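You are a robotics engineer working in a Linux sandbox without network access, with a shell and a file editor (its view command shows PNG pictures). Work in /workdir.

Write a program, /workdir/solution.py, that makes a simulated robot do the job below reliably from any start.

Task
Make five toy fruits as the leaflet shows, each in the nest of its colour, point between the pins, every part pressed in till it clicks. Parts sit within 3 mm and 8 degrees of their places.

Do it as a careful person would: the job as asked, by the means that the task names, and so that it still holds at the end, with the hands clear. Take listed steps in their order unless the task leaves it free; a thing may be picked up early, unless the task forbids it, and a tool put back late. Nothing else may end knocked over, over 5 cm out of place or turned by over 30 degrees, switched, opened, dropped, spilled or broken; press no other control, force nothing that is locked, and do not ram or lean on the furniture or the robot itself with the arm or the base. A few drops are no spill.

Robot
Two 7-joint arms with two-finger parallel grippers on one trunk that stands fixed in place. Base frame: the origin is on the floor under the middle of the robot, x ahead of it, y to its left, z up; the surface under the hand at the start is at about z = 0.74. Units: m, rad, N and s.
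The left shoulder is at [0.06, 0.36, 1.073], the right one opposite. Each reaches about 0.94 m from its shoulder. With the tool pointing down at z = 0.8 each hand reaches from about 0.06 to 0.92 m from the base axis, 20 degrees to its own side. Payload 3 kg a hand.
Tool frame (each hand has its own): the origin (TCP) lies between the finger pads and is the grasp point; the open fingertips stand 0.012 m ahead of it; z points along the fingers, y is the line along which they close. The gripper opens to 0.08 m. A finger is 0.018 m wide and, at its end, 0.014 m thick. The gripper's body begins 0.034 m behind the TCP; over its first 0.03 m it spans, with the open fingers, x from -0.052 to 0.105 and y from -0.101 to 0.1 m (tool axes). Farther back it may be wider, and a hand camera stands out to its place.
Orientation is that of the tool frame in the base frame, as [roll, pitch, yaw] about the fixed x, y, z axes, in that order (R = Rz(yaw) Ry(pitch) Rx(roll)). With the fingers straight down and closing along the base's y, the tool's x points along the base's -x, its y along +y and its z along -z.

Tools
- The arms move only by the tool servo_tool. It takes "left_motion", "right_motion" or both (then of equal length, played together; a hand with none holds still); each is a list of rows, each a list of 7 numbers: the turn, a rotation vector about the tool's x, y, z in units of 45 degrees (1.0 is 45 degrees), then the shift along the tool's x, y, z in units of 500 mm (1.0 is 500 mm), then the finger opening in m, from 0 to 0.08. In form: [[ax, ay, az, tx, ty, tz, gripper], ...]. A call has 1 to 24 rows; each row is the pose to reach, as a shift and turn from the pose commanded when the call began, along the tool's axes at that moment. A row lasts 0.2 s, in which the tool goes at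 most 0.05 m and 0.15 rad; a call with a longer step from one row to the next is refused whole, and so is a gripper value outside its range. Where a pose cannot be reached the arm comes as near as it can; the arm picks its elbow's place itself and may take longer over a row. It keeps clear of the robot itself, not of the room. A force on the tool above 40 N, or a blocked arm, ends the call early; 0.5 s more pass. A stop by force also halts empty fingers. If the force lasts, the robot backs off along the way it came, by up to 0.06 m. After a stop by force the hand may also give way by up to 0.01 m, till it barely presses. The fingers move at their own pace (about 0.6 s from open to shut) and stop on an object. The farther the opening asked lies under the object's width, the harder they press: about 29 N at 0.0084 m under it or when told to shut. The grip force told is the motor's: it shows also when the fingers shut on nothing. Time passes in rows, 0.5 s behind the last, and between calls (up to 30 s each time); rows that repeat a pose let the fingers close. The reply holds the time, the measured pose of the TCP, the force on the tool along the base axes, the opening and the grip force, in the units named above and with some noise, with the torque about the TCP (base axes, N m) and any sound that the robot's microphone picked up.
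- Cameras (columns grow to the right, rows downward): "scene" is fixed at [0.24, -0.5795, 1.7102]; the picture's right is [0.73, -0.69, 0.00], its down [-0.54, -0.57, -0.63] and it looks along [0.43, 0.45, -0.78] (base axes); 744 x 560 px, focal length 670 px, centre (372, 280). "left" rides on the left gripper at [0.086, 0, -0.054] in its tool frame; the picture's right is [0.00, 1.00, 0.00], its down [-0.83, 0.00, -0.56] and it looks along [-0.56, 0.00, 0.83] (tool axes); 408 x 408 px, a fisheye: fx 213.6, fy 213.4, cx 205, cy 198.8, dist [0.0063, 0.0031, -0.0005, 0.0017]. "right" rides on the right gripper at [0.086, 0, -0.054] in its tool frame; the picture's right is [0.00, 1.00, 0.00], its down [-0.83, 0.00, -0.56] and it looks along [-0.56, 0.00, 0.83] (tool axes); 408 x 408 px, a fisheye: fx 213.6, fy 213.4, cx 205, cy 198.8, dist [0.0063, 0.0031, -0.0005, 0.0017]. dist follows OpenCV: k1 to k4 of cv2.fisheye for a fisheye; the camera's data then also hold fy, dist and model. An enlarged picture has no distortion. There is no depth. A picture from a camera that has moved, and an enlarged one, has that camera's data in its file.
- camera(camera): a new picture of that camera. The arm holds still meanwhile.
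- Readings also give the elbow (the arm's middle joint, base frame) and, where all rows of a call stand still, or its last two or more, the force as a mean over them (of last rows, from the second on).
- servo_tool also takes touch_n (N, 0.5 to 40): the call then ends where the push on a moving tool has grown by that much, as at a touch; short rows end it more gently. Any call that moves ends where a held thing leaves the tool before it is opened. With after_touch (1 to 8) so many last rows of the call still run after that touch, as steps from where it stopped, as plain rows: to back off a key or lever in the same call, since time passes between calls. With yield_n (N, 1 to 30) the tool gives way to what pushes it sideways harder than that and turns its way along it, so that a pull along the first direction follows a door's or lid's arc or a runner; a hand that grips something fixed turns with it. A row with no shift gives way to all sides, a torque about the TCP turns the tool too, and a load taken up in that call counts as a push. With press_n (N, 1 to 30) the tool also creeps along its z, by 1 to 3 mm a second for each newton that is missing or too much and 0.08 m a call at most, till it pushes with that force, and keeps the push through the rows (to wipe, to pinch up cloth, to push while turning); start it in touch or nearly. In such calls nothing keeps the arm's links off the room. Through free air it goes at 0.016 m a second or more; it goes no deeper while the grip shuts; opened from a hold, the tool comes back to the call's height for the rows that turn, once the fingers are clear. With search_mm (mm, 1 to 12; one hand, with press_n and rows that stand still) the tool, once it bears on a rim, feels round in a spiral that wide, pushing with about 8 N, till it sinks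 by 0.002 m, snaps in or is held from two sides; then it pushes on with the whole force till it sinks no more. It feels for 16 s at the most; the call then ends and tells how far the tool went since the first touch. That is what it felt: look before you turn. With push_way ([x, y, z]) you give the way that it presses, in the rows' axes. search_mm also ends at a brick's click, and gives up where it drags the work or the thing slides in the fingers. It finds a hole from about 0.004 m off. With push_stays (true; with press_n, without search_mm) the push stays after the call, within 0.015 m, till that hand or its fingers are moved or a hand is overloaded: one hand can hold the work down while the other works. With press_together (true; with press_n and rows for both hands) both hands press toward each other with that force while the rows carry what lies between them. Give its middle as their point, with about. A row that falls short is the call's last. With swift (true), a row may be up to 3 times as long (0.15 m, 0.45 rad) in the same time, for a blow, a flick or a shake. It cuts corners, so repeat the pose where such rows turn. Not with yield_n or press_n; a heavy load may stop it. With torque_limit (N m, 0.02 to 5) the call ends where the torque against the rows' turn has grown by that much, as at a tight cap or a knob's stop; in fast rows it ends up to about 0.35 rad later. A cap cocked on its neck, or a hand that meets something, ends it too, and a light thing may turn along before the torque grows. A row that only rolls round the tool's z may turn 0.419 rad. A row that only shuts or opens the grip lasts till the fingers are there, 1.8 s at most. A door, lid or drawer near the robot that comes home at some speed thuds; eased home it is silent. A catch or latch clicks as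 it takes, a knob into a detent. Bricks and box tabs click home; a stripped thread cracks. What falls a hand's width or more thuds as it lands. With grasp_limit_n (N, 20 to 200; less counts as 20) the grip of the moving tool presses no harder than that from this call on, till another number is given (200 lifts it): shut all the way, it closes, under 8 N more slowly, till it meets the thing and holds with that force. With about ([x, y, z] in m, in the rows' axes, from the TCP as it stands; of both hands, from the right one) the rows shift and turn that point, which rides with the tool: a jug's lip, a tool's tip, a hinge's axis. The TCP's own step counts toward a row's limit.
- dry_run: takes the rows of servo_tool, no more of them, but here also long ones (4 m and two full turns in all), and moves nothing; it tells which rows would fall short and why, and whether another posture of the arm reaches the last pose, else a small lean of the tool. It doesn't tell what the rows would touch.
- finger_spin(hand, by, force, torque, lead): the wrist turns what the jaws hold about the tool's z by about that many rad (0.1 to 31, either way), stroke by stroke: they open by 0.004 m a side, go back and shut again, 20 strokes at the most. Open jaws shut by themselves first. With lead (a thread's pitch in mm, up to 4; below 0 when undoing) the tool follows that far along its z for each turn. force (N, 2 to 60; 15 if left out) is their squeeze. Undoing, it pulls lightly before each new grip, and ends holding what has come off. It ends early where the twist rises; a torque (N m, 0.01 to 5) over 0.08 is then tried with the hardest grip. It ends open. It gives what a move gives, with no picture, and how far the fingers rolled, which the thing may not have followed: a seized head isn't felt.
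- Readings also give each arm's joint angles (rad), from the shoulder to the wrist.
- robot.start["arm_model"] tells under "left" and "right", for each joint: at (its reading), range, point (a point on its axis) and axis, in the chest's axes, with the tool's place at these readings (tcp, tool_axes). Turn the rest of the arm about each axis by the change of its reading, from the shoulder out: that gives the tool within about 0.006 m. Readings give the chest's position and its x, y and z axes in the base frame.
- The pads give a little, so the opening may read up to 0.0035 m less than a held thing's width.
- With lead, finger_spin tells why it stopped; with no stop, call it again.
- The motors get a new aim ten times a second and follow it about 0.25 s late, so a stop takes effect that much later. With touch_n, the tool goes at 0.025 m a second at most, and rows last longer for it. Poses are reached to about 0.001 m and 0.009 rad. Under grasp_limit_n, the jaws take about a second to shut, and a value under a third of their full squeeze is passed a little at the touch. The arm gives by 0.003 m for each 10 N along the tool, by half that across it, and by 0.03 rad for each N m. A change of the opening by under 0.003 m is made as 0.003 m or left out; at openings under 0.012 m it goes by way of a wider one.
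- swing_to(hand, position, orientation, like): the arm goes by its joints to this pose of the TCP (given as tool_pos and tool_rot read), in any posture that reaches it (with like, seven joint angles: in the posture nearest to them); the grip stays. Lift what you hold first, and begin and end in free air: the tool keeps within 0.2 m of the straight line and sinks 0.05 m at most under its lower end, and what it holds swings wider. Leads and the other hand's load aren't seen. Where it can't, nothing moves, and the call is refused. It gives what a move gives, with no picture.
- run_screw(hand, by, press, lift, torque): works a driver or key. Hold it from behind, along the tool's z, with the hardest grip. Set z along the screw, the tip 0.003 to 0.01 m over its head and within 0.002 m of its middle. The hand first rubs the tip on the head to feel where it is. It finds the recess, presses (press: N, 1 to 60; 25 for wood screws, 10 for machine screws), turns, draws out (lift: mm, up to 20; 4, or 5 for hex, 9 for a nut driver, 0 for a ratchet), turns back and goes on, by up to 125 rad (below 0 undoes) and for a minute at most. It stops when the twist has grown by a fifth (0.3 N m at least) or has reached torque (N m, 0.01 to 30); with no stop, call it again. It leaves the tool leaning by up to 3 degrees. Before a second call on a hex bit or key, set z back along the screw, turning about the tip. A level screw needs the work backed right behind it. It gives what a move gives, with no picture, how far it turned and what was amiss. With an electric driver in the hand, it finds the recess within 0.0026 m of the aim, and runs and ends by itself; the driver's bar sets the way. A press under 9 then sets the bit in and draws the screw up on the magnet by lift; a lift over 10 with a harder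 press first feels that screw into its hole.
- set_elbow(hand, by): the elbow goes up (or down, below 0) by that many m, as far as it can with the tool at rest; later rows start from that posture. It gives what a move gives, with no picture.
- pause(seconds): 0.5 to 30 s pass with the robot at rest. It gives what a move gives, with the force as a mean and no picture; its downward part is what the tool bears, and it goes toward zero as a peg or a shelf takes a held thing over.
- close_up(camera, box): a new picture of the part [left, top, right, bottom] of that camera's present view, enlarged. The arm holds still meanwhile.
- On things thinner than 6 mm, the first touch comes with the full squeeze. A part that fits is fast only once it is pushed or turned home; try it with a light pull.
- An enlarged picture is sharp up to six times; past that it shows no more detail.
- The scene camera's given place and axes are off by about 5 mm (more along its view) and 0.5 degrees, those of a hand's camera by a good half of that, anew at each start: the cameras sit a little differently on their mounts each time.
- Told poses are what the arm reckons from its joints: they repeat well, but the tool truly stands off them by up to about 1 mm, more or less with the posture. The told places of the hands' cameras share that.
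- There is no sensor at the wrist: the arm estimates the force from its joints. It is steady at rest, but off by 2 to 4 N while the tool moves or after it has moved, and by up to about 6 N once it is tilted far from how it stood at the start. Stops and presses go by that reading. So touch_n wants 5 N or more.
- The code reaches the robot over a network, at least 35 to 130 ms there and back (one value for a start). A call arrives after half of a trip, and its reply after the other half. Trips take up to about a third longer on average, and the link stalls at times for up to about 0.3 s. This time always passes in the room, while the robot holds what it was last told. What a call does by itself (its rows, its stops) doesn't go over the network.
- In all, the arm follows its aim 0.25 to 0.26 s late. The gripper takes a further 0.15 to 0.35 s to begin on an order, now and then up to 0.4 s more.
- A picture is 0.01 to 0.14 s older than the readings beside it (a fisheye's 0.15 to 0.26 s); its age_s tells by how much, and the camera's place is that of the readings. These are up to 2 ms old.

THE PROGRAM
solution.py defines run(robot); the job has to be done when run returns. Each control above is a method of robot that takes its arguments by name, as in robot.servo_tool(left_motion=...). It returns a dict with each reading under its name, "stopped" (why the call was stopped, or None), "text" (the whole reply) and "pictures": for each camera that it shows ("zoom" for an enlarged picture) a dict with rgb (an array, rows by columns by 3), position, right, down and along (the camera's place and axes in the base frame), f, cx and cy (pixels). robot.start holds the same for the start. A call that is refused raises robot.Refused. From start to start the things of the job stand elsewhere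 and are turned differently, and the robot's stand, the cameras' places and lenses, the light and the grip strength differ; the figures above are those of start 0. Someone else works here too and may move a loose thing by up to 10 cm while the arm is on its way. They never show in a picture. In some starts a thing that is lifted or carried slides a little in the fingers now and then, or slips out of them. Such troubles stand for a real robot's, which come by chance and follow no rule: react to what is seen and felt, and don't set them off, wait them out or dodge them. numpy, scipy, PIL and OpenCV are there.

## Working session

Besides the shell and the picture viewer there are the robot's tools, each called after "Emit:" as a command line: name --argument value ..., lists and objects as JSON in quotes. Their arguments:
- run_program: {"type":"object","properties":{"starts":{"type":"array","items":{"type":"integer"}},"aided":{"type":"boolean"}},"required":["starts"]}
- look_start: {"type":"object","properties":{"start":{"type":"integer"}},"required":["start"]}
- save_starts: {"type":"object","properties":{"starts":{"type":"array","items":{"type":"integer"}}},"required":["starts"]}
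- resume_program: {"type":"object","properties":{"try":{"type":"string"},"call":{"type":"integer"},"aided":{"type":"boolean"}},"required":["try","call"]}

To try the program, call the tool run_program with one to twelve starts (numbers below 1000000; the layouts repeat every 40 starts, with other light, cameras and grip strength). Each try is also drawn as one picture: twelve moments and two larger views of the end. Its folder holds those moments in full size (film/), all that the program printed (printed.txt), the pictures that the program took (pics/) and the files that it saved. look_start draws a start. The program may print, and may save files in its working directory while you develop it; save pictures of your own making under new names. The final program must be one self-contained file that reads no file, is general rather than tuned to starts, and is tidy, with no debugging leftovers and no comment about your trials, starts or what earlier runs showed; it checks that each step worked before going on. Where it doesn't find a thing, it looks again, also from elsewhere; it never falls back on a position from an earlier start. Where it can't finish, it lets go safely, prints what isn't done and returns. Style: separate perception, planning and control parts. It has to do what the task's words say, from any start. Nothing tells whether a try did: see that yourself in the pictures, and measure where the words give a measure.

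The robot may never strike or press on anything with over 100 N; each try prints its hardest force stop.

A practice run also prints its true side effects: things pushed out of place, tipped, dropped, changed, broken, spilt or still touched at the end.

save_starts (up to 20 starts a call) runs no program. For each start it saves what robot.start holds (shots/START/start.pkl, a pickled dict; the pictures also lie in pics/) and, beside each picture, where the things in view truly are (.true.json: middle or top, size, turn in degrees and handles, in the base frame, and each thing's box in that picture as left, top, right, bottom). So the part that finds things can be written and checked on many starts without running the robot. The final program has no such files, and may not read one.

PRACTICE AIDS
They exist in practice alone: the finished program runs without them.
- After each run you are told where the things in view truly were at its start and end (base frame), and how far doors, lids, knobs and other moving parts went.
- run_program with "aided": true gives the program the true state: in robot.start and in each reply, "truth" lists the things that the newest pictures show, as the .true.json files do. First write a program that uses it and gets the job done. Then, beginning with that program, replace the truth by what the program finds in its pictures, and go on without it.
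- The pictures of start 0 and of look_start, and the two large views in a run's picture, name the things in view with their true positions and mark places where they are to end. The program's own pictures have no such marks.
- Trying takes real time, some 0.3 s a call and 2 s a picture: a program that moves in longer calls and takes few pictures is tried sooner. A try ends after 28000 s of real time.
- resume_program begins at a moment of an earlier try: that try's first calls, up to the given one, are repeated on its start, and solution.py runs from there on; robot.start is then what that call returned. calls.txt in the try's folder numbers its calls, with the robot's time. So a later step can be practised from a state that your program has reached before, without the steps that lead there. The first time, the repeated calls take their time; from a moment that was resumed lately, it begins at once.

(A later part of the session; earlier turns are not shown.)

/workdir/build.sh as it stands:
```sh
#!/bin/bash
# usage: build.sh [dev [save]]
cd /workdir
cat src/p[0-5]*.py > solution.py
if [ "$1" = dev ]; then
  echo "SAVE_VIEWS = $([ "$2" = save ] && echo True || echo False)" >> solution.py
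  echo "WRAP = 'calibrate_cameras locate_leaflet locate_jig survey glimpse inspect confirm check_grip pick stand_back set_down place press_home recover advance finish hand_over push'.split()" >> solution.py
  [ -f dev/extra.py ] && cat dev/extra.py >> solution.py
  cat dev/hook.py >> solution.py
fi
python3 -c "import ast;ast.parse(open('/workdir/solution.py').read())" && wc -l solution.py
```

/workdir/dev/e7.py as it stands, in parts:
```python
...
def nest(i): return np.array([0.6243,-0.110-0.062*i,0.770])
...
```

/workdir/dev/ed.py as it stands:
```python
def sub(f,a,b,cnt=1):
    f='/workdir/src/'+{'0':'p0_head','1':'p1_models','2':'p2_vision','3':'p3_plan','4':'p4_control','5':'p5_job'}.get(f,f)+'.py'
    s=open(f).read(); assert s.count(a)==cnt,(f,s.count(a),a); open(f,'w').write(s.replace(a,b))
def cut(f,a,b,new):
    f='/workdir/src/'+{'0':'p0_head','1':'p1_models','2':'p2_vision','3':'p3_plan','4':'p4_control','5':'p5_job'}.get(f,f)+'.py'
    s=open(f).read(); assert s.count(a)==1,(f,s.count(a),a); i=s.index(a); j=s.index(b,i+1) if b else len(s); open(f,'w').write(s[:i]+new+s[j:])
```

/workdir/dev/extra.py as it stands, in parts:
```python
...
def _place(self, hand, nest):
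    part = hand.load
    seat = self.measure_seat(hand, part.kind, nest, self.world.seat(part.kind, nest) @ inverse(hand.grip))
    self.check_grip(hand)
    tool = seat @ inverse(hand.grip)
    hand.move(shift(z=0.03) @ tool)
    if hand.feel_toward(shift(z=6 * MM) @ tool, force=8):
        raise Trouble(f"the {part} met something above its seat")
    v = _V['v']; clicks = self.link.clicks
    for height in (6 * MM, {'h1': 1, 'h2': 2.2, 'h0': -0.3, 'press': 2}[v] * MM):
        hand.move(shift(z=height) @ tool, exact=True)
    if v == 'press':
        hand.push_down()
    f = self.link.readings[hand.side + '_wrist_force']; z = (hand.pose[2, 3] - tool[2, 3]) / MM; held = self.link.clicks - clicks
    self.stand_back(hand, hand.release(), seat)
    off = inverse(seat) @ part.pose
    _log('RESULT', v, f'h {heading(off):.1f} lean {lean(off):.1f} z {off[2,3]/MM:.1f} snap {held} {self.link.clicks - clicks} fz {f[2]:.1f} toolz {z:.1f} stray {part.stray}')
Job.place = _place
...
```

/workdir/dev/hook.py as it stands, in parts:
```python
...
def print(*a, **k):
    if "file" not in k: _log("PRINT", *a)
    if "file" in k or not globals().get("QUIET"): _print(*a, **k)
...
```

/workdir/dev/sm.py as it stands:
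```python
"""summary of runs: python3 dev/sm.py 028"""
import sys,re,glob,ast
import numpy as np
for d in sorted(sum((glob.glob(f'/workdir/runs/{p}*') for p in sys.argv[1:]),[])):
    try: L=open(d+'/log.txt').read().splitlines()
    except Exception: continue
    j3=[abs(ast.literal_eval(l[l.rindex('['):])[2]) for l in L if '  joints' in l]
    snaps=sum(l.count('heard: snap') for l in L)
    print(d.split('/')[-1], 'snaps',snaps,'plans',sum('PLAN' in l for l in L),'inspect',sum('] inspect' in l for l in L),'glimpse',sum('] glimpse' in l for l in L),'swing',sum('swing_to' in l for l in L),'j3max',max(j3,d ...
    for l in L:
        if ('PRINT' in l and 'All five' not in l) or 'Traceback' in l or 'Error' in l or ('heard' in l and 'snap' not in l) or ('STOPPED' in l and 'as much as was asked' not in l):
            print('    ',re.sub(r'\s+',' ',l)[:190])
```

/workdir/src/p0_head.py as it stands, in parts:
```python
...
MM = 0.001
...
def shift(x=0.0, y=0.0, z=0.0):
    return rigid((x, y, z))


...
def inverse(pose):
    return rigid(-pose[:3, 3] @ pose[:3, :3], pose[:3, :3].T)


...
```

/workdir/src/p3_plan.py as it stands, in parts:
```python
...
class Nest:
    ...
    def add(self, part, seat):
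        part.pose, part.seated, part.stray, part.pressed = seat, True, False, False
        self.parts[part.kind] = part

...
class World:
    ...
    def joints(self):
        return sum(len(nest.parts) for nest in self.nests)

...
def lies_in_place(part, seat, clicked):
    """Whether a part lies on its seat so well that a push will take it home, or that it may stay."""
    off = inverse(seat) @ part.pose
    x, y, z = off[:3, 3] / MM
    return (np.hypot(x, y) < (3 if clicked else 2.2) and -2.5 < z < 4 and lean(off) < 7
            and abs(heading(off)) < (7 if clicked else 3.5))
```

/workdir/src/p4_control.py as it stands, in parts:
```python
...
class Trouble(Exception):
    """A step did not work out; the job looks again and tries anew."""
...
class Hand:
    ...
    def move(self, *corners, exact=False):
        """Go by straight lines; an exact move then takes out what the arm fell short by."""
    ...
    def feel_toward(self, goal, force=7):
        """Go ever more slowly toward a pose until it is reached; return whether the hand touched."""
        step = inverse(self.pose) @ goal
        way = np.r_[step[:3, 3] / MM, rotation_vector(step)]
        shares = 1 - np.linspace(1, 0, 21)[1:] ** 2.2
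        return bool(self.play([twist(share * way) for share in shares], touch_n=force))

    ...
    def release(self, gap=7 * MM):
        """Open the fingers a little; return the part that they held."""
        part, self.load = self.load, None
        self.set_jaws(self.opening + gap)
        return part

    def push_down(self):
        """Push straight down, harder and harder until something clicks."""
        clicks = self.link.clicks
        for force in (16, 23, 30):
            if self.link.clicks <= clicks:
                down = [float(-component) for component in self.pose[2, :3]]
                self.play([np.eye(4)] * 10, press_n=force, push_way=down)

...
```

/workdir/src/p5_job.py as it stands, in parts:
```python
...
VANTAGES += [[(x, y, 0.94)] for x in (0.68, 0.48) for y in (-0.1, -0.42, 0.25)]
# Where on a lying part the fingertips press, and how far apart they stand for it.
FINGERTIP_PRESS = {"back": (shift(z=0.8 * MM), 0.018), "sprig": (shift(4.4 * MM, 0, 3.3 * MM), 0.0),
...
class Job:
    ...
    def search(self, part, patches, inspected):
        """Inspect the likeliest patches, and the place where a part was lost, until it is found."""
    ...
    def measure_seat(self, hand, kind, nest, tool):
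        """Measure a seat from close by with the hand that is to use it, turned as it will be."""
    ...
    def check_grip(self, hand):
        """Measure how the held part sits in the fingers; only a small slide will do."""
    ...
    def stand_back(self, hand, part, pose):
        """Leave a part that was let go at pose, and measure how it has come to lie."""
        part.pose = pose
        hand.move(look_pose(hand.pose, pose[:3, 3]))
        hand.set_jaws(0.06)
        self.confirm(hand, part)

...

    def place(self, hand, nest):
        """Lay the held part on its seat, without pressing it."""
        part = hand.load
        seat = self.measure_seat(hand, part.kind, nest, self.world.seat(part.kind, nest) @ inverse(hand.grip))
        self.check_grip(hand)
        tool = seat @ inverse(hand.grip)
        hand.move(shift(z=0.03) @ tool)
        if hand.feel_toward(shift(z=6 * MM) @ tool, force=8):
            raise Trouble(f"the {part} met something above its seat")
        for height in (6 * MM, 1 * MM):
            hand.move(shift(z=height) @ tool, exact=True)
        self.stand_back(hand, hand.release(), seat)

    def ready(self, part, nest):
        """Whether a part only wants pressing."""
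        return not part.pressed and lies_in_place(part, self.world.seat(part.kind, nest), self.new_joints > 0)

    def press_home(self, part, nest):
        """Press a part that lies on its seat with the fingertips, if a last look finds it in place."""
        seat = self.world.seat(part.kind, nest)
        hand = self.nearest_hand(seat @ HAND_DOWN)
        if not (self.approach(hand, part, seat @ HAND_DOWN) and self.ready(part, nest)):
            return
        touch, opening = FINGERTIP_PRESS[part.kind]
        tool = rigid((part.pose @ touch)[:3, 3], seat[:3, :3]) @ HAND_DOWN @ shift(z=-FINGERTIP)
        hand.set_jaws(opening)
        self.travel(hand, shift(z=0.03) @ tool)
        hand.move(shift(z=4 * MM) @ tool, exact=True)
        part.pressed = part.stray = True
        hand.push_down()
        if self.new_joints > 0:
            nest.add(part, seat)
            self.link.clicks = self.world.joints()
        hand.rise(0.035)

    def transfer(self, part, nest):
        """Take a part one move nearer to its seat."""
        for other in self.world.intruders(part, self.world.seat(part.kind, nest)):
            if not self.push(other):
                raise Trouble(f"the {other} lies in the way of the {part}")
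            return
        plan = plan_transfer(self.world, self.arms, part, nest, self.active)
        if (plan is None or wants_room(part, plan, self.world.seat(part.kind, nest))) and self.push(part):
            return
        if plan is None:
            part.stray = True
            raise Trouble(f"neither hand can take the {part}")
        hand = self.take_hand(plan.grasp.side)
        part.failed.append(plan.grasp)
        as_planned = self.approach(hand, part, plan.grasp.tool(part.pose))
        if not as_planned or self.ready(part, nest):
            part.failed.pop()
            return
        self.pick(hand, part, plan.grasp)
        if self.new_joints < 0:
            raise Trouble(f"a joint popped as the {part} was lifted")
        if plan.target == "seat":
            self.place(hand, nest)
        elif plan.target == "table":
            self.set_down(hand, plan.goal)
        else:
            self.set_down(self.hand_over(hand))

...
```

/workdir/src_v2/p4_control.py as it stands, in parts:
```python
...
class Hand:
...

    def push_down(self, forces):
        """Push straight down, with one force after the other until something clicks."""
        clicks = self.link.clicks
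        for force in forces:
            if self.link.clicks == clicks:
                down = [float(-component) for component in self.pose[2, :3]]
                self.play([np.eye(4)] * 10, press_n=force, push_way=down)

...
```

```bash
cd /workdir && cat > dev/rel.py <<'EOF'
import re,glob,sys,collections
import numpy as np
R=collections.defaultdict(list)
for f in sorted(glob.glob(f'/workdir/runs/{sys.argv[1]}*/log.txt')):
    per=collections.defaultdict(list)
    for l in open(f):
        m=re.search(r'RESULT (\S+) h (\S+) lean (\S+) z (\S+) snap (\S+) (\S+) fz (\S+) toolz (\S+)',l)
        if m: R[m[1]].append([float(x) for x in m.groups()[1:]]); per[m[1]].append(f"{float(m[2]):.0f}{'S' if m[5]!='0' else 's' if m[6]!='0' else ''}")
    print(f.split('/')[-2],*(f"{k}: "+' '.join(v)+' |' for k,v in per.items()))
for k,v in R.items():
    v=np.array(v); h=np.abs(v[:,0]); print(k,len(v),'med',np.median(h),'max',h.max(),'>3.5',np.mean(h>3.5).round(2),'>8',np.mean(h>8).round(2),'lean',v[:,1].mean().round(1),v[:,1].max(),'z',v[:,2].mean().round(1),'snap',v[:,3].mean().round(2),v[:,4].mean().round(2),'fz',v[:,5].mean().round(1),'toolz',v[:,6].mean().round(1),v[:,6].min())
EOF
python3 dev/rel.py 081; python3 dev/sm.py 081 | grep -v "pop" | cut -c1-170
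```

```text
081_start132 h1: 2 -16 -7 -2 -8 5 9 | h2: -16 -0 0 6 0 -4 -3 | h0: 1S 0 -1S -0S -0S -0S -1S | press: -0S 0S -0S 0S -0S -0S |
081_start135 h1: -7 4 -4 3 11 -5 5 0 | h2: 1 0 -1 -0 0 -1 -2 | h0: -2 2 0S 0S 1 -3 | press: 0S -0S -0S 0S 0S 1S -1S |
081_start137 h1: -1 -7 -5 -0 2 -1 1 -5 | h2: -19 -8 -10 -11 0 -1 0 | h0: 0S 0S 0S -2 1 0S -0S | press: 0S -0S 0S 0S -0S 0S -0S |
081_start138 h1: -0 -13 6 -0S -2 9 -3 10 | h2: 3 -7 -2 3 -8 -5 -2 | h0: -0S 9 2 -0S -1S -0S -0S | press: 0S 0S -0S -0S 0S 0S 0S |
081_start214 h1: 6 -0 -0 5 0 3 4 | h2: 4 10 10 1 1 3 9 | h0: 1 2 0S -4 -1 1 -1S | press: -2S -0S 0S -1S 0S -0S |
081_start218 h1: -8 -1 -4 -4 2 5 -1 0s | h2: -3 0 4 3 -0 -0 -11 | h0: -4 1S 0S 1S -1S 0S 0S | press: -2S -0S -0S -0S -0S 0S 0S |
h1 46 med 4.2 max 15.5 >3.5 0.52 >8 0.13 lean 0.6 0.8 z 1.2 snap 0.02 0.04 fz 1.5 toolz 1.2 0.1
h2 42 med 2.6500000000000004 max 18.7 >3.5 0.33 >8 0.19 lean 0.5 1.0 z 1.2 snap 0.0 0.0 fz 0.1 toolz 2.1 1.2
h0 41 med 0.6 max 9.1 >3.5 0.07 >8 0.02 lean 0.4 0.8 z 0.5 snap 0.63 0.63 fz 2.5 toolz 0.1 -0.6
press 40 med 0.2 max 1.8 >3.5 0.0 >8 0.0 lean 0.3 0.4 z 0.1 snap 1.0 1.0 fz 16.0 toolz -0.2 -1.2
081_start132 snaps 12 plans 29 inspect 3 glimpse 6 swing 0 j3max 0.152 [ 784 1157.1] END cpu 101.420958913
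     [ 260 377.6] call servo_tool {} STOPPED stopped in row 3 (left hand): the held thing left the tool; the commanded pose is now the measured one [] [0.2, 1.9, -1.6] [0
     [ 260 377.6] PRINT Trouble: the orange back shell slipped out of the fingers
     [ 626 931.1] call servo_tool {} STOPPED stopped in row 3 (left hand): the held thing left the tool; the commanded pose is now the measured one [] [0.6, -0.1, -0.8] [
     [ 626 931.1] PRINT Trouble: the orange back shell slipped out of the fingers
081_start135 snaps 9 plans 29 inspect 1 glimpse 2 swing 0 j3max 0.316 [ 742 1153.3] END cpu 73.983331257
081_start137 snaps 12 plans 29 inspect 0 glimpse 2 swing 0 j3max 0.213 [ 745 1085.9] END cpu 69.084117987
081_start138 snaps 13 plans 29 inspect 0 glimpse 2 swing 0 j3max 0.339 [ 747 1072.5] END cpu 69.252260461
081_start214 snaps 8 plans 29 inspect 2 glimpse 7 swing 0 j3max 0.077 [ 809 1128.3] END cpu 94.55407637
     [ 173 214.0] call servo_tool {} STOPPED stopped in row 3 (right hand): the held thing left the tool; the commanded pose is now the measured one [] [1.5, 0.7, 1.6] [0
     [ 173 214.0] PRINT Trouble: the orange back shell slipped out of the fingers
     [ 739 1038.5] call servo_tool {} STOPPED stopped in row 3 (right hand): the held thing left the tool; the commanded pose is now the measured one [] [1.9, -0.6, 1.1] 
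     [ 739 1038.5] PRINT Trouble: the orange back shell slipped out of the fingers
081_start218 snaps 14 plans 29 inspect 1 glimpse 2 swing 0 j3max 0.267 [ 739 1083.8] END cpu 76.820416243
```

```bash
cd /workdir && cat > dev/e17.py <<'EOF'
from ed import *
sub('4', '''    def push_down(self):
        """Push straight down, harder and harder until something clicks."""
        clicks = self.link.clicks
        for force in (16, 23, 30):
''', '''    def push_down(self, forces):
        """Push straight down with one force after the other until something clicks."""
        clicks = self.link.clicks
        for force in forces:
''')
sub('5', '''# Where on a lying part''', '''PRESS_FORCES = (16, 23, 30)
PRESSED_IN_HAND = ("back",)
# Where on a lying part''')
cut('5', '''    def place(self, hand, nest):''', '''    def press_home(self''', '''    def place(self, hand, nest):
        """Lay the held part on its seat. A back shell would spin as it is let go, so it is pressed first."""
        part = hand.load
        seat = self.measure_seat(hand, part.kind, nest, self.world.seat(part.kind, nest) @ inverse(hand.grip))
        self.check_grip(hand)
        tool, clicks = seat @ inverse(hand.grip), self.link.clicks
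        hand.move(shift(z=0.03) @ tool)
        if hand.feel_toward(shift(z=6 * MM) @ tool, force=8):
            raise Trouble(f"the {part} met something above its seat")
        for height in (6 * MM, 1 * MM):
            hand.move(shift(z=height) @ tool, exact=True)
        if part.kind in PRESSED_IN_HAND and self.link.clicks <= clicks:
            hand.push_down(PRESS_FORCES[:1])
        self.stand_back(hand, hand.release(), seat)
        if self.link.clicks > clicks and not part.stray and self.ready(part, nest):
            self.note_fitted(part, nest)

    def note_fitted(self, part, nest):
        nest.add(part, self.world.seat(part.kind, nest))
        self.link.clicks = self.world.joints()

    def ready(self, part, nest):
        """Whether a part only wants pressing."""
        return not part.pressed and lies_in_place(part, self.world.seat(part.kind, nest), self.new_joints != 0)

''')
sub('5', '''        hand.push_down()
        if self.new_joints > 0:
            nest.add(part, seat)
            self.link.clicks = self.world.joints()
''', '''        hand.push_down(PRESS_FORCES)
        if self.new_joints > 0:
            self.note_fitted(part, nest)
''')
sub('5', '''        if not as_planned or self.ready(part, nest):''', '''        if not as_planned or (self.new_joints > 0 and self.ready(part, nest)):''')
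EOF
cd dev && python3 e17.py && cd .. && echo 'PRESSED_IN_HAND = ("back", "face"); QUIET = True' > dev/extra.py && ./build.sh dev && awk 'length>110' src/*.py
```

```text
2111 solution.py
        return not part.pressed and lies_in_place(part, self.world.seat(part.kind, nest), self.new_joints != 0)
```

Emit:
run_program --starts '[160,161,162,163,164,165,166,167]' --aided true

```text
start 160: the program ran to its end; ended at 23 s after 21 calls; force stops 0; side effects: none; picture: runs/082_start160/film.png
truly, at the start (base frame, m): orange back shell middle [0.614, 0.143, 0.752], turned -50.0 degrees; dark leaf sprig middle [0.813, -0.034, 0.758], turned -76.0 degrees; orange face shell middle [0.836, -0.474, 0.768], turned -118.0 degrees; yellow back shell middle [0.747, 0.11, 0.752], turned -90.0 degrees; dark leaf sprig middle [0.823, -0.094, 0.758], turned -87.0 degrees; yellow face shell middle [0.895, -0.51, 0.768], turned -63.0 degrees; red back shell middle [0.633, 0.086, 0.752], turned -5.0 degrees; dark leaf sprig middle [0.834, -0.156, 0.758], turned -78.0 degrees; red face shell middle [0.774, -0.461, 0.768], turned -88.0 degrees; purple back shell middle [0.719, 0.169, 0.752], turned 85.0 degrees; dark leaf sprig middle [0.844, -0.218, 0.758], turned -72.0 degrees; purple face shell middle [0.775, -0.529, 0.768], turned -148.0 degrees; green back shell middle [0.68, 0.123, 0.752], turned -135.0 degrees; dark leaf sprig middle [0.854, -0.278, 0.758], turned -83.0 degrees; green face shell middle [0.839, -0.537, 0.768], turned -83.0 degrees; sprig rest middle [0.833, -0.156, 0.748], turned -80.0 degrees
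truly, at the end (base frame, m): orange back shell middle [0.614, 0.143, 0.752], turned -50.0 degrees; dark leaf sprig middle [0.813, -0.034, 0.758], turned -76.0 degrees; orange face shell middle [0.836, -0.474, 0.768], turned -118.0 degrees; yellow back shell middle [0.747, 0.11, 0.752], turned -90.0 degrees; dark leaf sprig middle [0.823, -0.094, 0.758], turned -87.0 degrees; yellow face shell middle [0.895, -0.51, 0.768], turned -63.0 degrees; red back shell middle [0.633, 0.086, 0.752], turned -5.0 degrees; dark leaf sprig middle [0.834, -0.156, 0.758], turned -78.0 degrees; red face shell middle [0.774, -0.461, 0.768], turned -88.0 degrees; purple back shell middle [0.719, 0.169, 0.752], turned 85.0 degrees; dark leaf sprig middle [0.844, -0.218, 0.758], turned -72.0 degrees; purple face shell middle [0.775, -0.529, 0.768], turned -148.0 degrees; green back shell middle [0.68, 0.123, 0.752], turned -135.0 degrees; dark leaf sprig middle [0.854, -0.278, 0.758], turned -83.0 degrees; green face shell middle [0.839, -0.537, 0.768], turned -83.0 degrees; blender jug middle [0.665, 0.7, 0.776], turned -90.0 degrees
calls 21 time 22.9 elbow -0.366 2

start 161: the program ran to its end; ended at 813 s after 523 calls; force stops 0; side effects: none; picture: runs/082_start161/film.png
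truly, at the start (base frame, m): orange back shell middle [0.621, 0.127, 0.752], turned -55.0 degrees; dark leaf sprig middle [0.763, -0.05, 0.758], turned -80.0 degrees; orange face shell middle [0.778, -0.445, 0.768], turned -122.0 degrees; yellow back shell middle [0.751, 0.082, 0.752], turned -95.0 degrees; dark leaf sprig middle [0.769, -0.111, 0.758], turned -91.0 degrees; yellow face shell middle [0.834, -0.484, 0.768], turned -67.0 degrees; red back shell middle [0.636, 0.069, 0.752], turned -10.0 degrees; dark leaf sprig middle [0.776, -0.173, 0.758], turned -82.0 degrees; red face shell middle [0.716, -0.428, 0.768], turned -92.0 degrees; purple back shell middle [0.728, 0.143, 0.752], turned 80.0 degrees; dark leaf sprig middle [0.782, -0.236, 0.758], turned -76.0 degrees; purple face shell middle [0.713, -0.496, 0.768], turned -152.0 degrees; green back shell middle [0.685, 0.102, 0.752], turned -140.0 degrees; dark leaf sprig middle [0.788, -0.296, 0.758], turned -87.0 degrees; green face shell middle [0.777, -0.508, 0.768], turned -87.0 degrees; sprig rest middle [0.776, -0.173, 0.748], turned -84.0 degrees
truly, at the end (base frame, m): orange back shell middle [0.678, -0.06, 0.762], turned -90.0 degrees; dark leaf sprig middle [0.655, -0.06, 0.771], turned -90.0 degrees; orange face shell middle [0.678, -0.06, 0.78], turned -90.0 degrees; yellow back shell middle [0.678, -0.122, 0.762], turned -90.0 degrees; dark leaf sprig middle [0.655, -0.122, 0.771], turned -90.0 degrees; yellow face shell middle [0.678, -0.122, 0.78], turned -90.0 degrees; red back shell middle [0.678, -0.184, 0.762], turned -90.0 degrees; dark leaf sprig middle [0.655, -0.184, 0.771], turned -91.0 degrees; red face shell middle [0.678, -0.184, 0.78], turned -90.0 degrees; purple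 back shell middle [0.678, -0.246, 0.762], turned -90.0 degrees; dark leaf sprig middle [0.655, -0.246, 0.771], turned -91.0 degrees; purple face shell middle [0.678, -0.246, 0.78], turned -90.0 degrees; green back shell middle [0.678, -0.308, 0.762], turned -91.0 degrees; dark leaf sprig middle [0.655, -0.308, 0.771], turned -91.0 degrees; green face shell middle [0.678, -0.308, 0.78], turned -90.0 degrees; blender jug middle [0.615, 0.7, 0.776], turned -90.0 degrees
calls 523 time 813.2 elbow -0.403 160

start 162: the program ran to its end; ended at 1033 s after 683 calls; force stops 0; side effects: none; picture: runs/082_start162/film.png
truly, at the start (base frame, m): orange back shell middle [0.733, 0.192, 0.752], turned -66.0 degrees; dark leaf sprig middle [0.766, 0.026, 0.758], turned -80.0 degrees; orange face shell middle [0.644, -0.43, 0.768], turned -115.0 degrees; yellow back shell middle [0.852, 0.123, 0.752], turned -106.0 degrees; dark leaf sprig middle [0.772, -0.034, 0.758], turned -91.0 degrees; yellow face shell middle [0.705, -0.462, 0.768], turned -60.0 degrees; red back shell middle [0.736, 0.132, 0.752], turned -21.0 degrees; dark leaf sprig middle [0.779, -0.097, 0.758], turned -82.0 degrees; red face shell middle [0.58, -0.421, 0.768], turned -85.0 degrees; purple back shell middle [0.841, 0.187, 0.752], turned 69.0 degrees; dark leaf sprig middle [0.786, -0.159, 0.758], turned -76.0 degrees; purple face shell middle [0.586, -0.489, 0.768], turned -145.0 degrees; green back shell middle [0.791, 0.155, 0.752], turned -151.0 degrees; dark leaf sprig middle [0.792, -0.219, 0.758], turned -87.0 degrees; green face shell middle [0.651, -0.493, 0.768], turned -80.0 degrees; small steel tray middle [0.788, 0.157, 0.747], turned -1.0 degrees
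truly, at the end (base frame, m): orange back shell middle [0.678, -0.01, 0.762], turned -90.0 degrees; dark leaf sprig middle [0.655, -0.01, 0.771], turned -89.0 degrees; orange face shell middle [0.678, -0.01, 0.78], turned -90.0 degrees; yellow back shell middle [0.678, -0.072, 0.762], turned -88.0 degrees; dark leaf sprig middle [0.655, -0.073, 0.771], turned -89.0 degrees; yellow face shell middle [0.678, -0.072, 0.78], turned -86.0 degrees; red back shell middle [0.678, -0.134, 0.762], turned -90.0 degrees; dark leaf sprig middle [0.655, -0.134, 0.771], turned -90.0 degrees; red face shell middle [0.678, -0.134, 0.78], turned -90.0 degrees; purple back shell middle [0.678, -0.196, 0.762], turned -91.0 degrees; dark leaf sprig middle [0.655, -0.196, 0.771], turned -91.0 degrees; purple face shell middle [0.678, -0.196, 0.78], turned -90.0 degrees; green back shell middle [0.678, -0.258, 0.762], turned -90.0 degrees; dark leaf sprig middle [0.655, -0.258, 0.771], turned -90.0 degrees; green face shell middle [0.678, -0.258, 0.78], turned -90.0 degrees; peg board middle [0.637, -0.458, 0.756], turned -95.0 degrees
calls 683 time 1032.6 elbow -0.4642 557

start 163: the program ran to its end; ended at 993 s after 635 calls; force stops 0; side effects: none; picture: runs/082_start163/film.png
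truly, at the start (base frame, m): orange back shell middle [0.657, 0.139, 0.752], turned -70.0 degrees; dark leaf sprig middle [0.778, -0.061, 0.758], turned -87.0 degrees; orange face shell middle [0.831, -0.408, 0.768], turned -97.0 degrees; yellow back shell middle [0.771, 0.064, 0.752], turned -110.0 degrees; dark leaf sprig middle [0.777, -0.122, 0.758], turned -98.0 degrees; yellow face shell middle [0.899, -0.42, 0.768], turned -42.0 degrees; red back shell middle [0.656, 0.079, 0.752], turned -25.0 degrees; dark leaf sprig middle [0.775, -0.185, 0.758], turned -89.0 degrees; red face shell middle [0.768, -0.418, 0.768], turned -67.0 degrees; purple back shell middle [0.765, 0.128, 0.752], turned 65.0 degrees; dark leaf sprig middle [0.774, -0.248, 0.758], turned -83.0 degrees; purple face shell middle [0.794, -0.481, 0.768], turned -127.0 degrees; green back shell middle [0.712, 0.099, 0.752], turned -155.0 degrees; dark leaf sprig middle [0.772, -0.308, 0.758], turned -94.0 degrees; green face shell middle [0.857, -0.466, 0.768], turned -62.0 degrees; small steel tray middle [0.709, 0.102, 0.747], turned -5.0 degrees
truly, at the end (base frame, m): orange back shell middle [0.678, -0.06, 0.762], turned -90.0 degrees; dark leaf sprig middle [0.655, -0.06, 0.771], turned -92.0 degrees; orange face shell middle [0.678, -0.06, 0.78], turned -89.0 degrees; yellow back shell middle [0.678, -0.122, 0.762], turned -89.0 degrees; dark leaf sprig middle [0.655, -0.122, 0.771], turned -92.0 degrees; yellow face shell middle [0.678, -0.122, 0.78], turned -90.0 degrees; red back shell middle [0.678, -0.184, 0.762], turned -90.0 degrees; dark leaf sprig middle [0.655, -0.184, 0.771], turned -91.0 degrees; red face shell middle [0.678, -0.184, 0.78], turned -90.0 degrees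; purple back shell middle [0.678, -0.246, 0.762], turned -90.0 degrees; dark leaf sprig middle [0.655, -0.246, 0.771], turned -92.0 degrees; purple face shell middle [0.678, -0.246, 0.78], turned -89.0 degrees; green back shell middle [0.678, -0.308, 0.762], turned -89.0 degrees; dark leaf sprig middle [0.655, -0.308, 0.771], turned -91.0 degrees; green face shell middle [0.678, -0.308, 0.78], turned -87.0 degrees; blender jug middle [0.615, 0.7, 0.776], turned -90.0 degrees
calls 635 time 992.9 elbow -0.4741 284

start 164: the program ran to its end; ended at 1186 s after 717 calls; force stops 1, the hardest at 40 N; side effects: none; picture: runs/082_start164/film.png
truly, at the start (base frame, m): orange back shell middle [0.645, 0.177, 0.752], turned -78.0 degrees; dark leaf sprig middle [0.783, -0.041, 0.758], turned -88.0 degrees; orange face shell middle [0.621, -0.379, 0.768], turned -134.0 degrees; yellow back shell middle [0.747, 0.086, 0.752], turned -118.0 degrees; dark leaf sprig middle [0.782, -0.101, 0.758], turned -99.0 degrees; yellow face shell middle [0.668, -0.43, 0.768], turned -79.0 degrees; red back shell middle [0.636, 0.117, 0.752], turned -33.0 degrees; dark leaf sprig middle [0.78, -0.164, 0.758], turned -90.0 degrees; red face shell middle [0.564, -0.35, 0.768], turned -104.0 degrees; purple back shell middle [0.75, 0.151, 0.752], turned 57.0 degrees; dark leaf sprig middle [0.778, -0.227, 0.758], turned -84.0 degrees; purple face shell middle [0.547, -0.416, 0.768], turned -164.0 degrees; green back shell middle [0.694, 0.129, 0.752], turned -163.0 degrees; dark leaf sprig middle [0.776, -0.288, 0.758], turned -95.0 degrees; green face shell middle [0.607, -0.441, 0.768], turned -99.0 degrees; sprig rest middle [0.78, -0.164, 0.748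], turned -92.0 degrees
truly, at the end (base frame, m): orange back shell middle [0.678, -0.01, 0.762], turned -90.0 degrees; dark leaf sprig middle [0.655, -0.01, 0.771], turned -89.0 degrees; orange face shell middle [0.678, -0.01, 0.78], turned -90.0 degrees; yellow back shell middle [0.678, -0.072, 0.762], turned -90.0 degrees; dark leaf sprig middle [0.655, -0.072, 0.771], turned -90.0 degrees; yellow face shell middle [0.678, -0.072, 0.78], turned -90.0 degrees; red back shell middle [0.678, -0.134, 0.762], turned -90.0 degrees; dark leaf sprig middle [0.655, -0.134, 0.771], turned -90.0 degrees; red face shell middle [0.678, -0.134, 0.78], turned -90.0 degrees; purple back shell middle [0.678, -0.196, 0.762], turned -90.0 degrees; dark leaf sprig middle [0.655, -0.196, 0.771], turned -90.0 degrees; purple face shell middle [0.678, -0.196, 0.78], turned -89.0 degrees; green back shell middle [0.678, -0.258, 0.762], turned -89.0 degrees; dark leaf sprig middle [0.655, -0.258, 0.771], turned -89.0 degrees; green face shell middle [0.678, -0.258, 0.78], turned -90.0 degrees; peg board middle [0.605, -0.404, 0.756], turned -114.0 degrees
calls 717 time 1186.3 elbow -0.4819 367

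start 165: the program ran to its end; ended at 830 s after 540 calls; force stops 0; side effects: none; picture: runs/082_start165/film.png
truly, at the start (base frame, m): orange back shell middle [0.515, 0.118, 0.752], turned -35.0 degrees; dark leaf sprig middle [0.788, -0.04, 0.758], turned -75.0 degrees; orange face shell middle [0.733, -0.412, 0.768], turned -94.0 degrees; yellow back shell middle [0.652, 0.122, 0.752], turned -75.0 degrees; dark leaf sprig middle [0.8, -0.099, 0.758], turned -86.0 degrees; yellow face shell middle [0.802, -0.42, 0.768], turned -39.0 degrees; red back shell middle [0.549, 0.069, 0.752], turned 10.0 degrees; dark leaf sprig middle [0.813, -0.161, 0.758], turned -77.0 degrees; red face shell middle [0.671, -0.426, 0.768], turned -64.0 degrees; purple back shell middle [0.609, 0.171, 0.752], turned 100.0 degrees; dark leaf sprig middle [0.825, -0.223, 0.758], turned -71.0 degrees; purple face shell middle [0.7, -0.487, 0.768], turned -124.0 degrees; green back shell middle [0.584, 0.117, 0.752], turned -120.0 degrees; dark leaf sprig middle [0.837, -0.282, 0.758], turned -82.0 degrees; green face shell middle [0.762, -0.468, 0.768], turned -59.0 degrees; sprig rest middle [0.813, -0.161, 0.748], turned -79.0 degrees
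truly, at the end (base frame, m): orange back shell middle [0.678, -0.01, 0.762], turned -90.0 degrees; dark leaf sprig middle [0.655, -0.01, 0.771], turned -89.0 degrees; orange face shell middle [0.678, -0.01, 0.78], turned -90.0 degrees; yellow back shell middle [0.678, -0.072, 0.762], turned -90.0 degrees; dark leaf sprig middle [0.655, -0.072, 0.771], turned -89.0 degrees; yellow face shell middle [0.678, -0.072, 0.78], turned -90.0 degrees; red back shell middle [0.678, -0.134, 0.762], turned -90.0 degrees; dark leaf sprig middle [0.655, -0.134, 0.771], turned -90.0 degrees; red face shell middle [0.678, -0.134, 0.78], turned -91.0 degrees; purple back shell middle [0.678, -0.196, 0.762], turned -90.0 degrees; dark leaf sprig middle [0.655, -0.196, 0.771], turned -89.0 degrees; purple face shell middle [0.678, -0.196, 0.78], turned -90.0 degrees; green back shell middle [0.678, -0.258, 0.762], turned -90.0 degrees; dark leaf sprig middle [0.655, -0.258, 0.771], turned -89.0 degrees; green face shell middle [0.678, -0.258, 0.78], turned -90.0 degrees; peg board middle [0.737, -0.441, 0.756], turned -74.0 degrees
calls 540 time 829.8 elbow -0.4121 520

start 166: the program ran to its end; ended at 887 s after 597 calls; force stops 0; side effects: none; picture: runs/082_start166/film.png
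truly, at the start (base frame, m): orange back shell middle [0.555, 0.185, 0.752], turned -35.0 degrees; dark leaf sprig middle [0.729, -0.034, 0.758], turned -84.0 degrees; orange face shell middle [0.698, -0.387, 0.768], turned -122.0 degrees; yellow back shell middle [0.692, 0.186, 0.752], turned -75.0 degrees; dark leaf sprig middle [0.731, -0.094, 0.758], turned -95.0 degrees; yellow face shell middle [0.755, -0.427, 0.768], turned -67.0 degrees; red back shell middle [0.588, 0.134, 0.752], turned 10.0 degrees; dark leaf sprig middle [0.734, -0.157, 0.758], turned -86.0 degrees; red face shell middle [0.637, -0.369, 0.768], turned -92.0 degrees; purple back shell middle [0.65, 0.236, 0.752], turned 100.0 degrees; dark leaf sprig middle [0.736, -0.22, 0.758], turned -80.0 degrees; purple face shell middle [0.633, -0.437, 0.768], turned -152.0 degrees; green back shell middle [0.623, 0.182, 0.752], turned -120.0 degrees; dark leaf sprig middle [0.739, -0.281, 0.758], turned -91.0 degrees; green face shell middle [0.697, -0.45, 0.768], turned -87.0 degrees; sprig rest middle [0.734, -0.157, 0.748], turned -88.0 degrees
truly, at the end (base frame, m): orange back shell middle [0.628, -0.01, 0.762], turned -89.0 degrees; dark leaf sprig middle [0.605, -0.01, 0.771], turned -90.0 degrees; orange face shell middle [0.628, -0.01, 0.78], turned -89.0 degrees; yellow back shell middle [0.628, -0.072, 0.762], turned -90.0 degrees; dark leaf sprig middle [0.605, -0.072, 0.771], turned -92.0 degrees; yellow face shell middle [0.628, -0.072, 0.78], turned -90.0 degrees; red back shell middle [0.628, -0.134, 0.762], turned -90.0 degrees; dark leaf sprig middle [0.605, -0.134, 0.771], turned -87.0 degrees; red face shell middle [0.628, -0.134, 0.78], turned -90.0 degrees; purple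 back shell middle [0.628, -0.196, 0.762], turned -90.0 degrees; dark leaf sprig middle [0.605, -0.196, 0.771], turned -91.0 degrees; purple face shell middle [0.628, -0.196, 0.78], turned -90.0 degrees; green back shell middle [0.628, -0.258, 0.762], turned -90.0 degrees; dark leaf sprig middle [0.605, -0.258, 0.771], turned -90.0 degrees; green face shell middle [0.628, -0.258, 0.78], turned -90.0 degrees; peg board middle [0.687, -0.414, 0.756], turned -102.0 degrees
calls 597 time 887.0 elbow -0.4581 266

start 167: the program ran to its end; ended at 900 s after 573 calls; force stops 0; side effects: none; picture: runs/082_start167/film.png
truly, at the start (base frame, m): orange back shell middle [0.506, 0.132, 0.752], turned -79.0 degrees; dark leaf sprig middle [0.779, -0.048, 0.758], turned -93.0 degrees; orange face shell middle [0.632, -0.484, 0.768], turned -130.0 degrees; yellow back shell middle [0.607, 0.039, 0.752], turned -119.0 degrees; dark leaf sprig middle [0.771, -0.108, 0.758], turned -104.0 degrees; yellow face shell middle [0.683, -0.531, 0.768], turned -75.0 degrees; red back shell middle [0.496, 0.072, 0.752], turned -34.0 degrees; dark leaf sprig middle [0.763, -0.171, 0.758], turned -95.0 degrees; red face shell middle [0.573, -0.459, 0.768], turned -100.0 degrees; purple back shell middle [0.611, 0.104, 0.752], turned 56.0 degrees; dark leaf sprig middle [0.755, -0.233, 0.758], turned -89.0 degrees; purple face shell middle [0.561, -0.526, 0.768], turned -160.0 degrees; green back shell middle [0.554, 0.083, 0.752], turned -164.0 degrees; dark leaf sprig middle [0.747, -0.293, 0.758], turned -100.0 degrees; green face shell middle [0.622, -0.546, 0.768], turned -95.0 degrees; small steel tray middle [0.552, 0.087, 0.747], turned -14.0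 degrees
truly, at the end (base frame, m): orange back shell middle [0.628, -0.11, 0.762], turned -90.0 degrees; dark leaf sprig middle [0.605, -0.11, 0.771], turned -89.0 degrees; orange face shell middle [0.628, -0.11, 0.78], turned -89.0 degrees; yellow back shell middle [0.628, -0.172, 0.762], turned -90.0 degrees; dark leaf sprig middle [0.605, -0.172, 0.771], turned -90.0 degrees; yellow face shell middle [0.628, -0.172, 0.78], turned -90.0 degrees; red back shell middle [0.628, -0.234, 0.762], turned -90.0 degrees; dark leaf sprig middle [0.605, -0.234, 0.771], turned -89.0 degrees; red face shell middle [0.628, -0.234, 0.78], turned -91.0 degrees; dark leaf sprig middle [0.605, -0.296, 0.771], turned -90.0 degrees; purple face shell middle [0.628, -0.296, 0.78], turned -90.0 degrees; green back shell middle [0.628, -0.358, 0.762], turned -89.0 degrees; dark leaf sprig middle [0.605, -0.359, 0.771], turned -89.0 degrees; green face shell middle [0.628, -0.358, 0.78], turned -90.0 degrees; peg board middle [0.618, -0.509, 0.756], turned -110.0 degrees; blender jug middle [0.565, 0.65, 0.776], turned -90.0 degrees
calls 573 time 899.9 elbow -0.44 295
```

```bash
cd /workdir && cut -c1-250 runs/082_start160/log.txt; ls runs/082_start160 runs/082_start160/pics; cat runs/082_start160/calls.txt | cut -c1-160; grep "mount q" runs/067_start160/log.txt; echo; cat runs/0[6-8]*/log.txt | grep "mount q" | sed -E 's/.*mount q([0-9.]+).*/\1/' | sort -n | uniq -c | head -30
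```

```text
[   0    0.0] calibrate_cameras
[   6    7.8]   mount q0.97 d[ 0.6 -0.1 -0.4] r[-0.1  0.   0.4]
[  10   10.7]   mount q0.40 d[-3.2 -5.4 -7.6] r[-0.  -0.   0.3]
[  14   12.7]   mount q0.44 d[ 1.  -5.  -1.3] r[-0.   0.5  1.4]
[  18   15.2]   mount q0.42 d[-2.9 -6.5 -8.7] r[ 0.1 -0.3 -0.7]
[  18   15.2] PRINT Not done: the right camera does not show the finger pads
[  18   15.2] recover
[  19   17.7]    call pause {'seconds': 1.5}  [] [-1.9, -1.0, -2.6] [0.5006, -0.252, 0.92] 0.08
[  19   17.7] finish
[  21   22.9] END cpu 1.4268559
runs/082_start160:
calls.txt
film
film.png
log.txt
pics
printed.txt
solution.py

runs/082_start160/pics:
000_left.json
000_left.png
000_right.json
000_right.png
000_scene.json
000_scene.png
005_left.json
005_left.png
006_zoom.json
006_zoom.png
007_zoom.json
007_zoom.png
010_right.json
010_right.png
011_zoom.json
011_zoom.png
012_zoom.json
012_zoom.png
014_right.json
014_right.png
015_zoom.json
015_zoom.png
016_zoom.json
016_zoom.png
018_right.json
018_right.png
019_zoom.json
019_zoom.png
020_zoom.json
020_zoom.png
1 2.0 s servo_tool
2 5.2 s servo_tool
3 7.8 s servo_tool
4 7.9 s camera
5 8.0 s close_up
6 8.1 s close_up
7 10.7 s servo_tool
8 10.8 s camera
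9 10.9 s close_up
10 11.0 s close_up
11 12.7 s servo_tool
12 12.8 s camera
13 12.9 s close_up
14 13.0 s close_up
15 15.2 s servo_tool
16 15.3 s camera
17 15.4 s close_up
18 15.6 s close_up
19 17.7 s pause
20 20.3 s servo_tool
21 22.9 s servo_tool
[   6    7.8]   mount q0.97 d[ 0.6 -0.1 -0.4] r[-0.1  0.   0.4]
[  10   10.8]   mount q0.36 d[-3.1 -5.4 -7.6] r[-0.  -0.1  0.3]
[  14   12.8]   mount q0.62 d[ 4.3 -1.9  4.4] r[0.  0.3 0.8]

      1 0.36
      1 0.40
      1 0.42
      1 0.44
      1 0.62
      2 0.86
      2 0.88
      5 0.92
      4 0.93
      7 0.94
     15 0.96
     27 0.97
     18 0.99
    118 1.00
```

```bash
cd /workdir; ls; ls dev; wc -l src/*.py; cat build.sh; ls runs/082_start160/pics; cat runs/082_start160/log.txt | head -50
```

```text
build.sh
dev
log.txt
pics
runs
shots
solution.py
src
src_v2
src_v3
src_v4
src_v5
src_v6
src_v7
src_v8
start0
base.py
c1.py
c2.py
c3.py
cal.py
col.py
dr.py
e1.py
e10.py
e11.py
e12.py
e13.py
e14.py
e15.py
e16.py
e17.py
e2.py
e3.py
e4.py
e5.py
e6.py
e7.py
e8.py
e9.py
ed.py
extra.py
fit.py
fit_shell.py
fit_sprig.py
hook.py
lg.py
lib.py
log.txt
m7.npy
mk_stuck.py
mont.py
mounts.pk
ov.py
plc.py
rel.py
restfit.py
risk.py
scene.py
sm.py
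st1.py
t1.py
t2.py
t3.py
t4.py
t5.py
t6.py
t7.py
t8.py
x_common.py
x_drop.py
x_drop2.py
x_drop3.py
x_fliptest.py
x_fork.py
x_head.py
x_init.py
x_lean.py
x_loop.py
x_release.py
x_stuck.py
x_tip.py
x_upside.py
x_vee.py
   91 src/p0_head.py
   87 src/p1_models.py
  419 src/p2_vision.py
  669 src/p3_plan.py
  186 src/p4_control.py
  517 src/p5_job.py
 1969 total
#!/bin/bash
# usage: build.sh [dev [save]]
cd /workdir
cat src/p[0-5]*.py > solution.py
if [ "$1" = dev ]; then
  echo "SAVE_VIEWS = $([ "$2" = save ] && echo True || echo False)" >> solution.py
  echo "WRAP = 'calibrate_cameras locate_leaflet locate_jig survey glimpse inspect confirm check_grip pick stand_back set_down place press_home recover advance finish hand_over push'.split()" >> solution.py
  [ -f dev/extra.py ] && cat dev/extra.py >> solution.py
  cat dev/hook.py >> solution.py
fi
python3 -c "import ast;ast.parse(open('/workdir/solution.py').read())" && wc -l solution.py
000_left.json
000_left.png
000_right.json
000_right.png
000_scene.json
000_scene.png
005_left.json
005_left.png
006_zoom.json
006_zoom.png
007_zoom.json
007_zoom.png
010_right.json
010_right.png
011_zoom.json
011_zoom.png
012_zoom.json
012_zoom.png
014_right.json
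014_right.png
015_zoom.json
015_zoom.png
016_zoom.json
016_zoom.png
018_right.json
018_right.png
019_zoom.json
019_zoom.png
020_zoom.json
020_zoom.png
[   0    0.0] calibrate_cameras
[   6    7.8]   mount q0.97 d[ 0.6 -0.1 -0.4] r[-0.1  0.   0.4]
[  10   10.7]   mount q0.40 d[-3.2 -5.4 -7.6] r[-0.  -0.   0.3]
[  14   12.7]   mount q0.44 d[ 1.  -5.  -1.3] r[-0.   0.5  1.4]
[  18   15.2]   mount q0.42 d[-2.9 -6.5 -8.7] r[ 0.1 -0.3 -0.7]
[  18   15.2] PRINT Not done: the right camera does not show the finger pads
[  18   15.2] recover
[  19   17.7]    call pause {'seconds': 1.5}  [] [-1.9, -1.0, -2.6] [0.5006, -0.252, 0.92] 0.08
[  19   17.7] finish
[  21   22.9] END cpu 1.4268559
```

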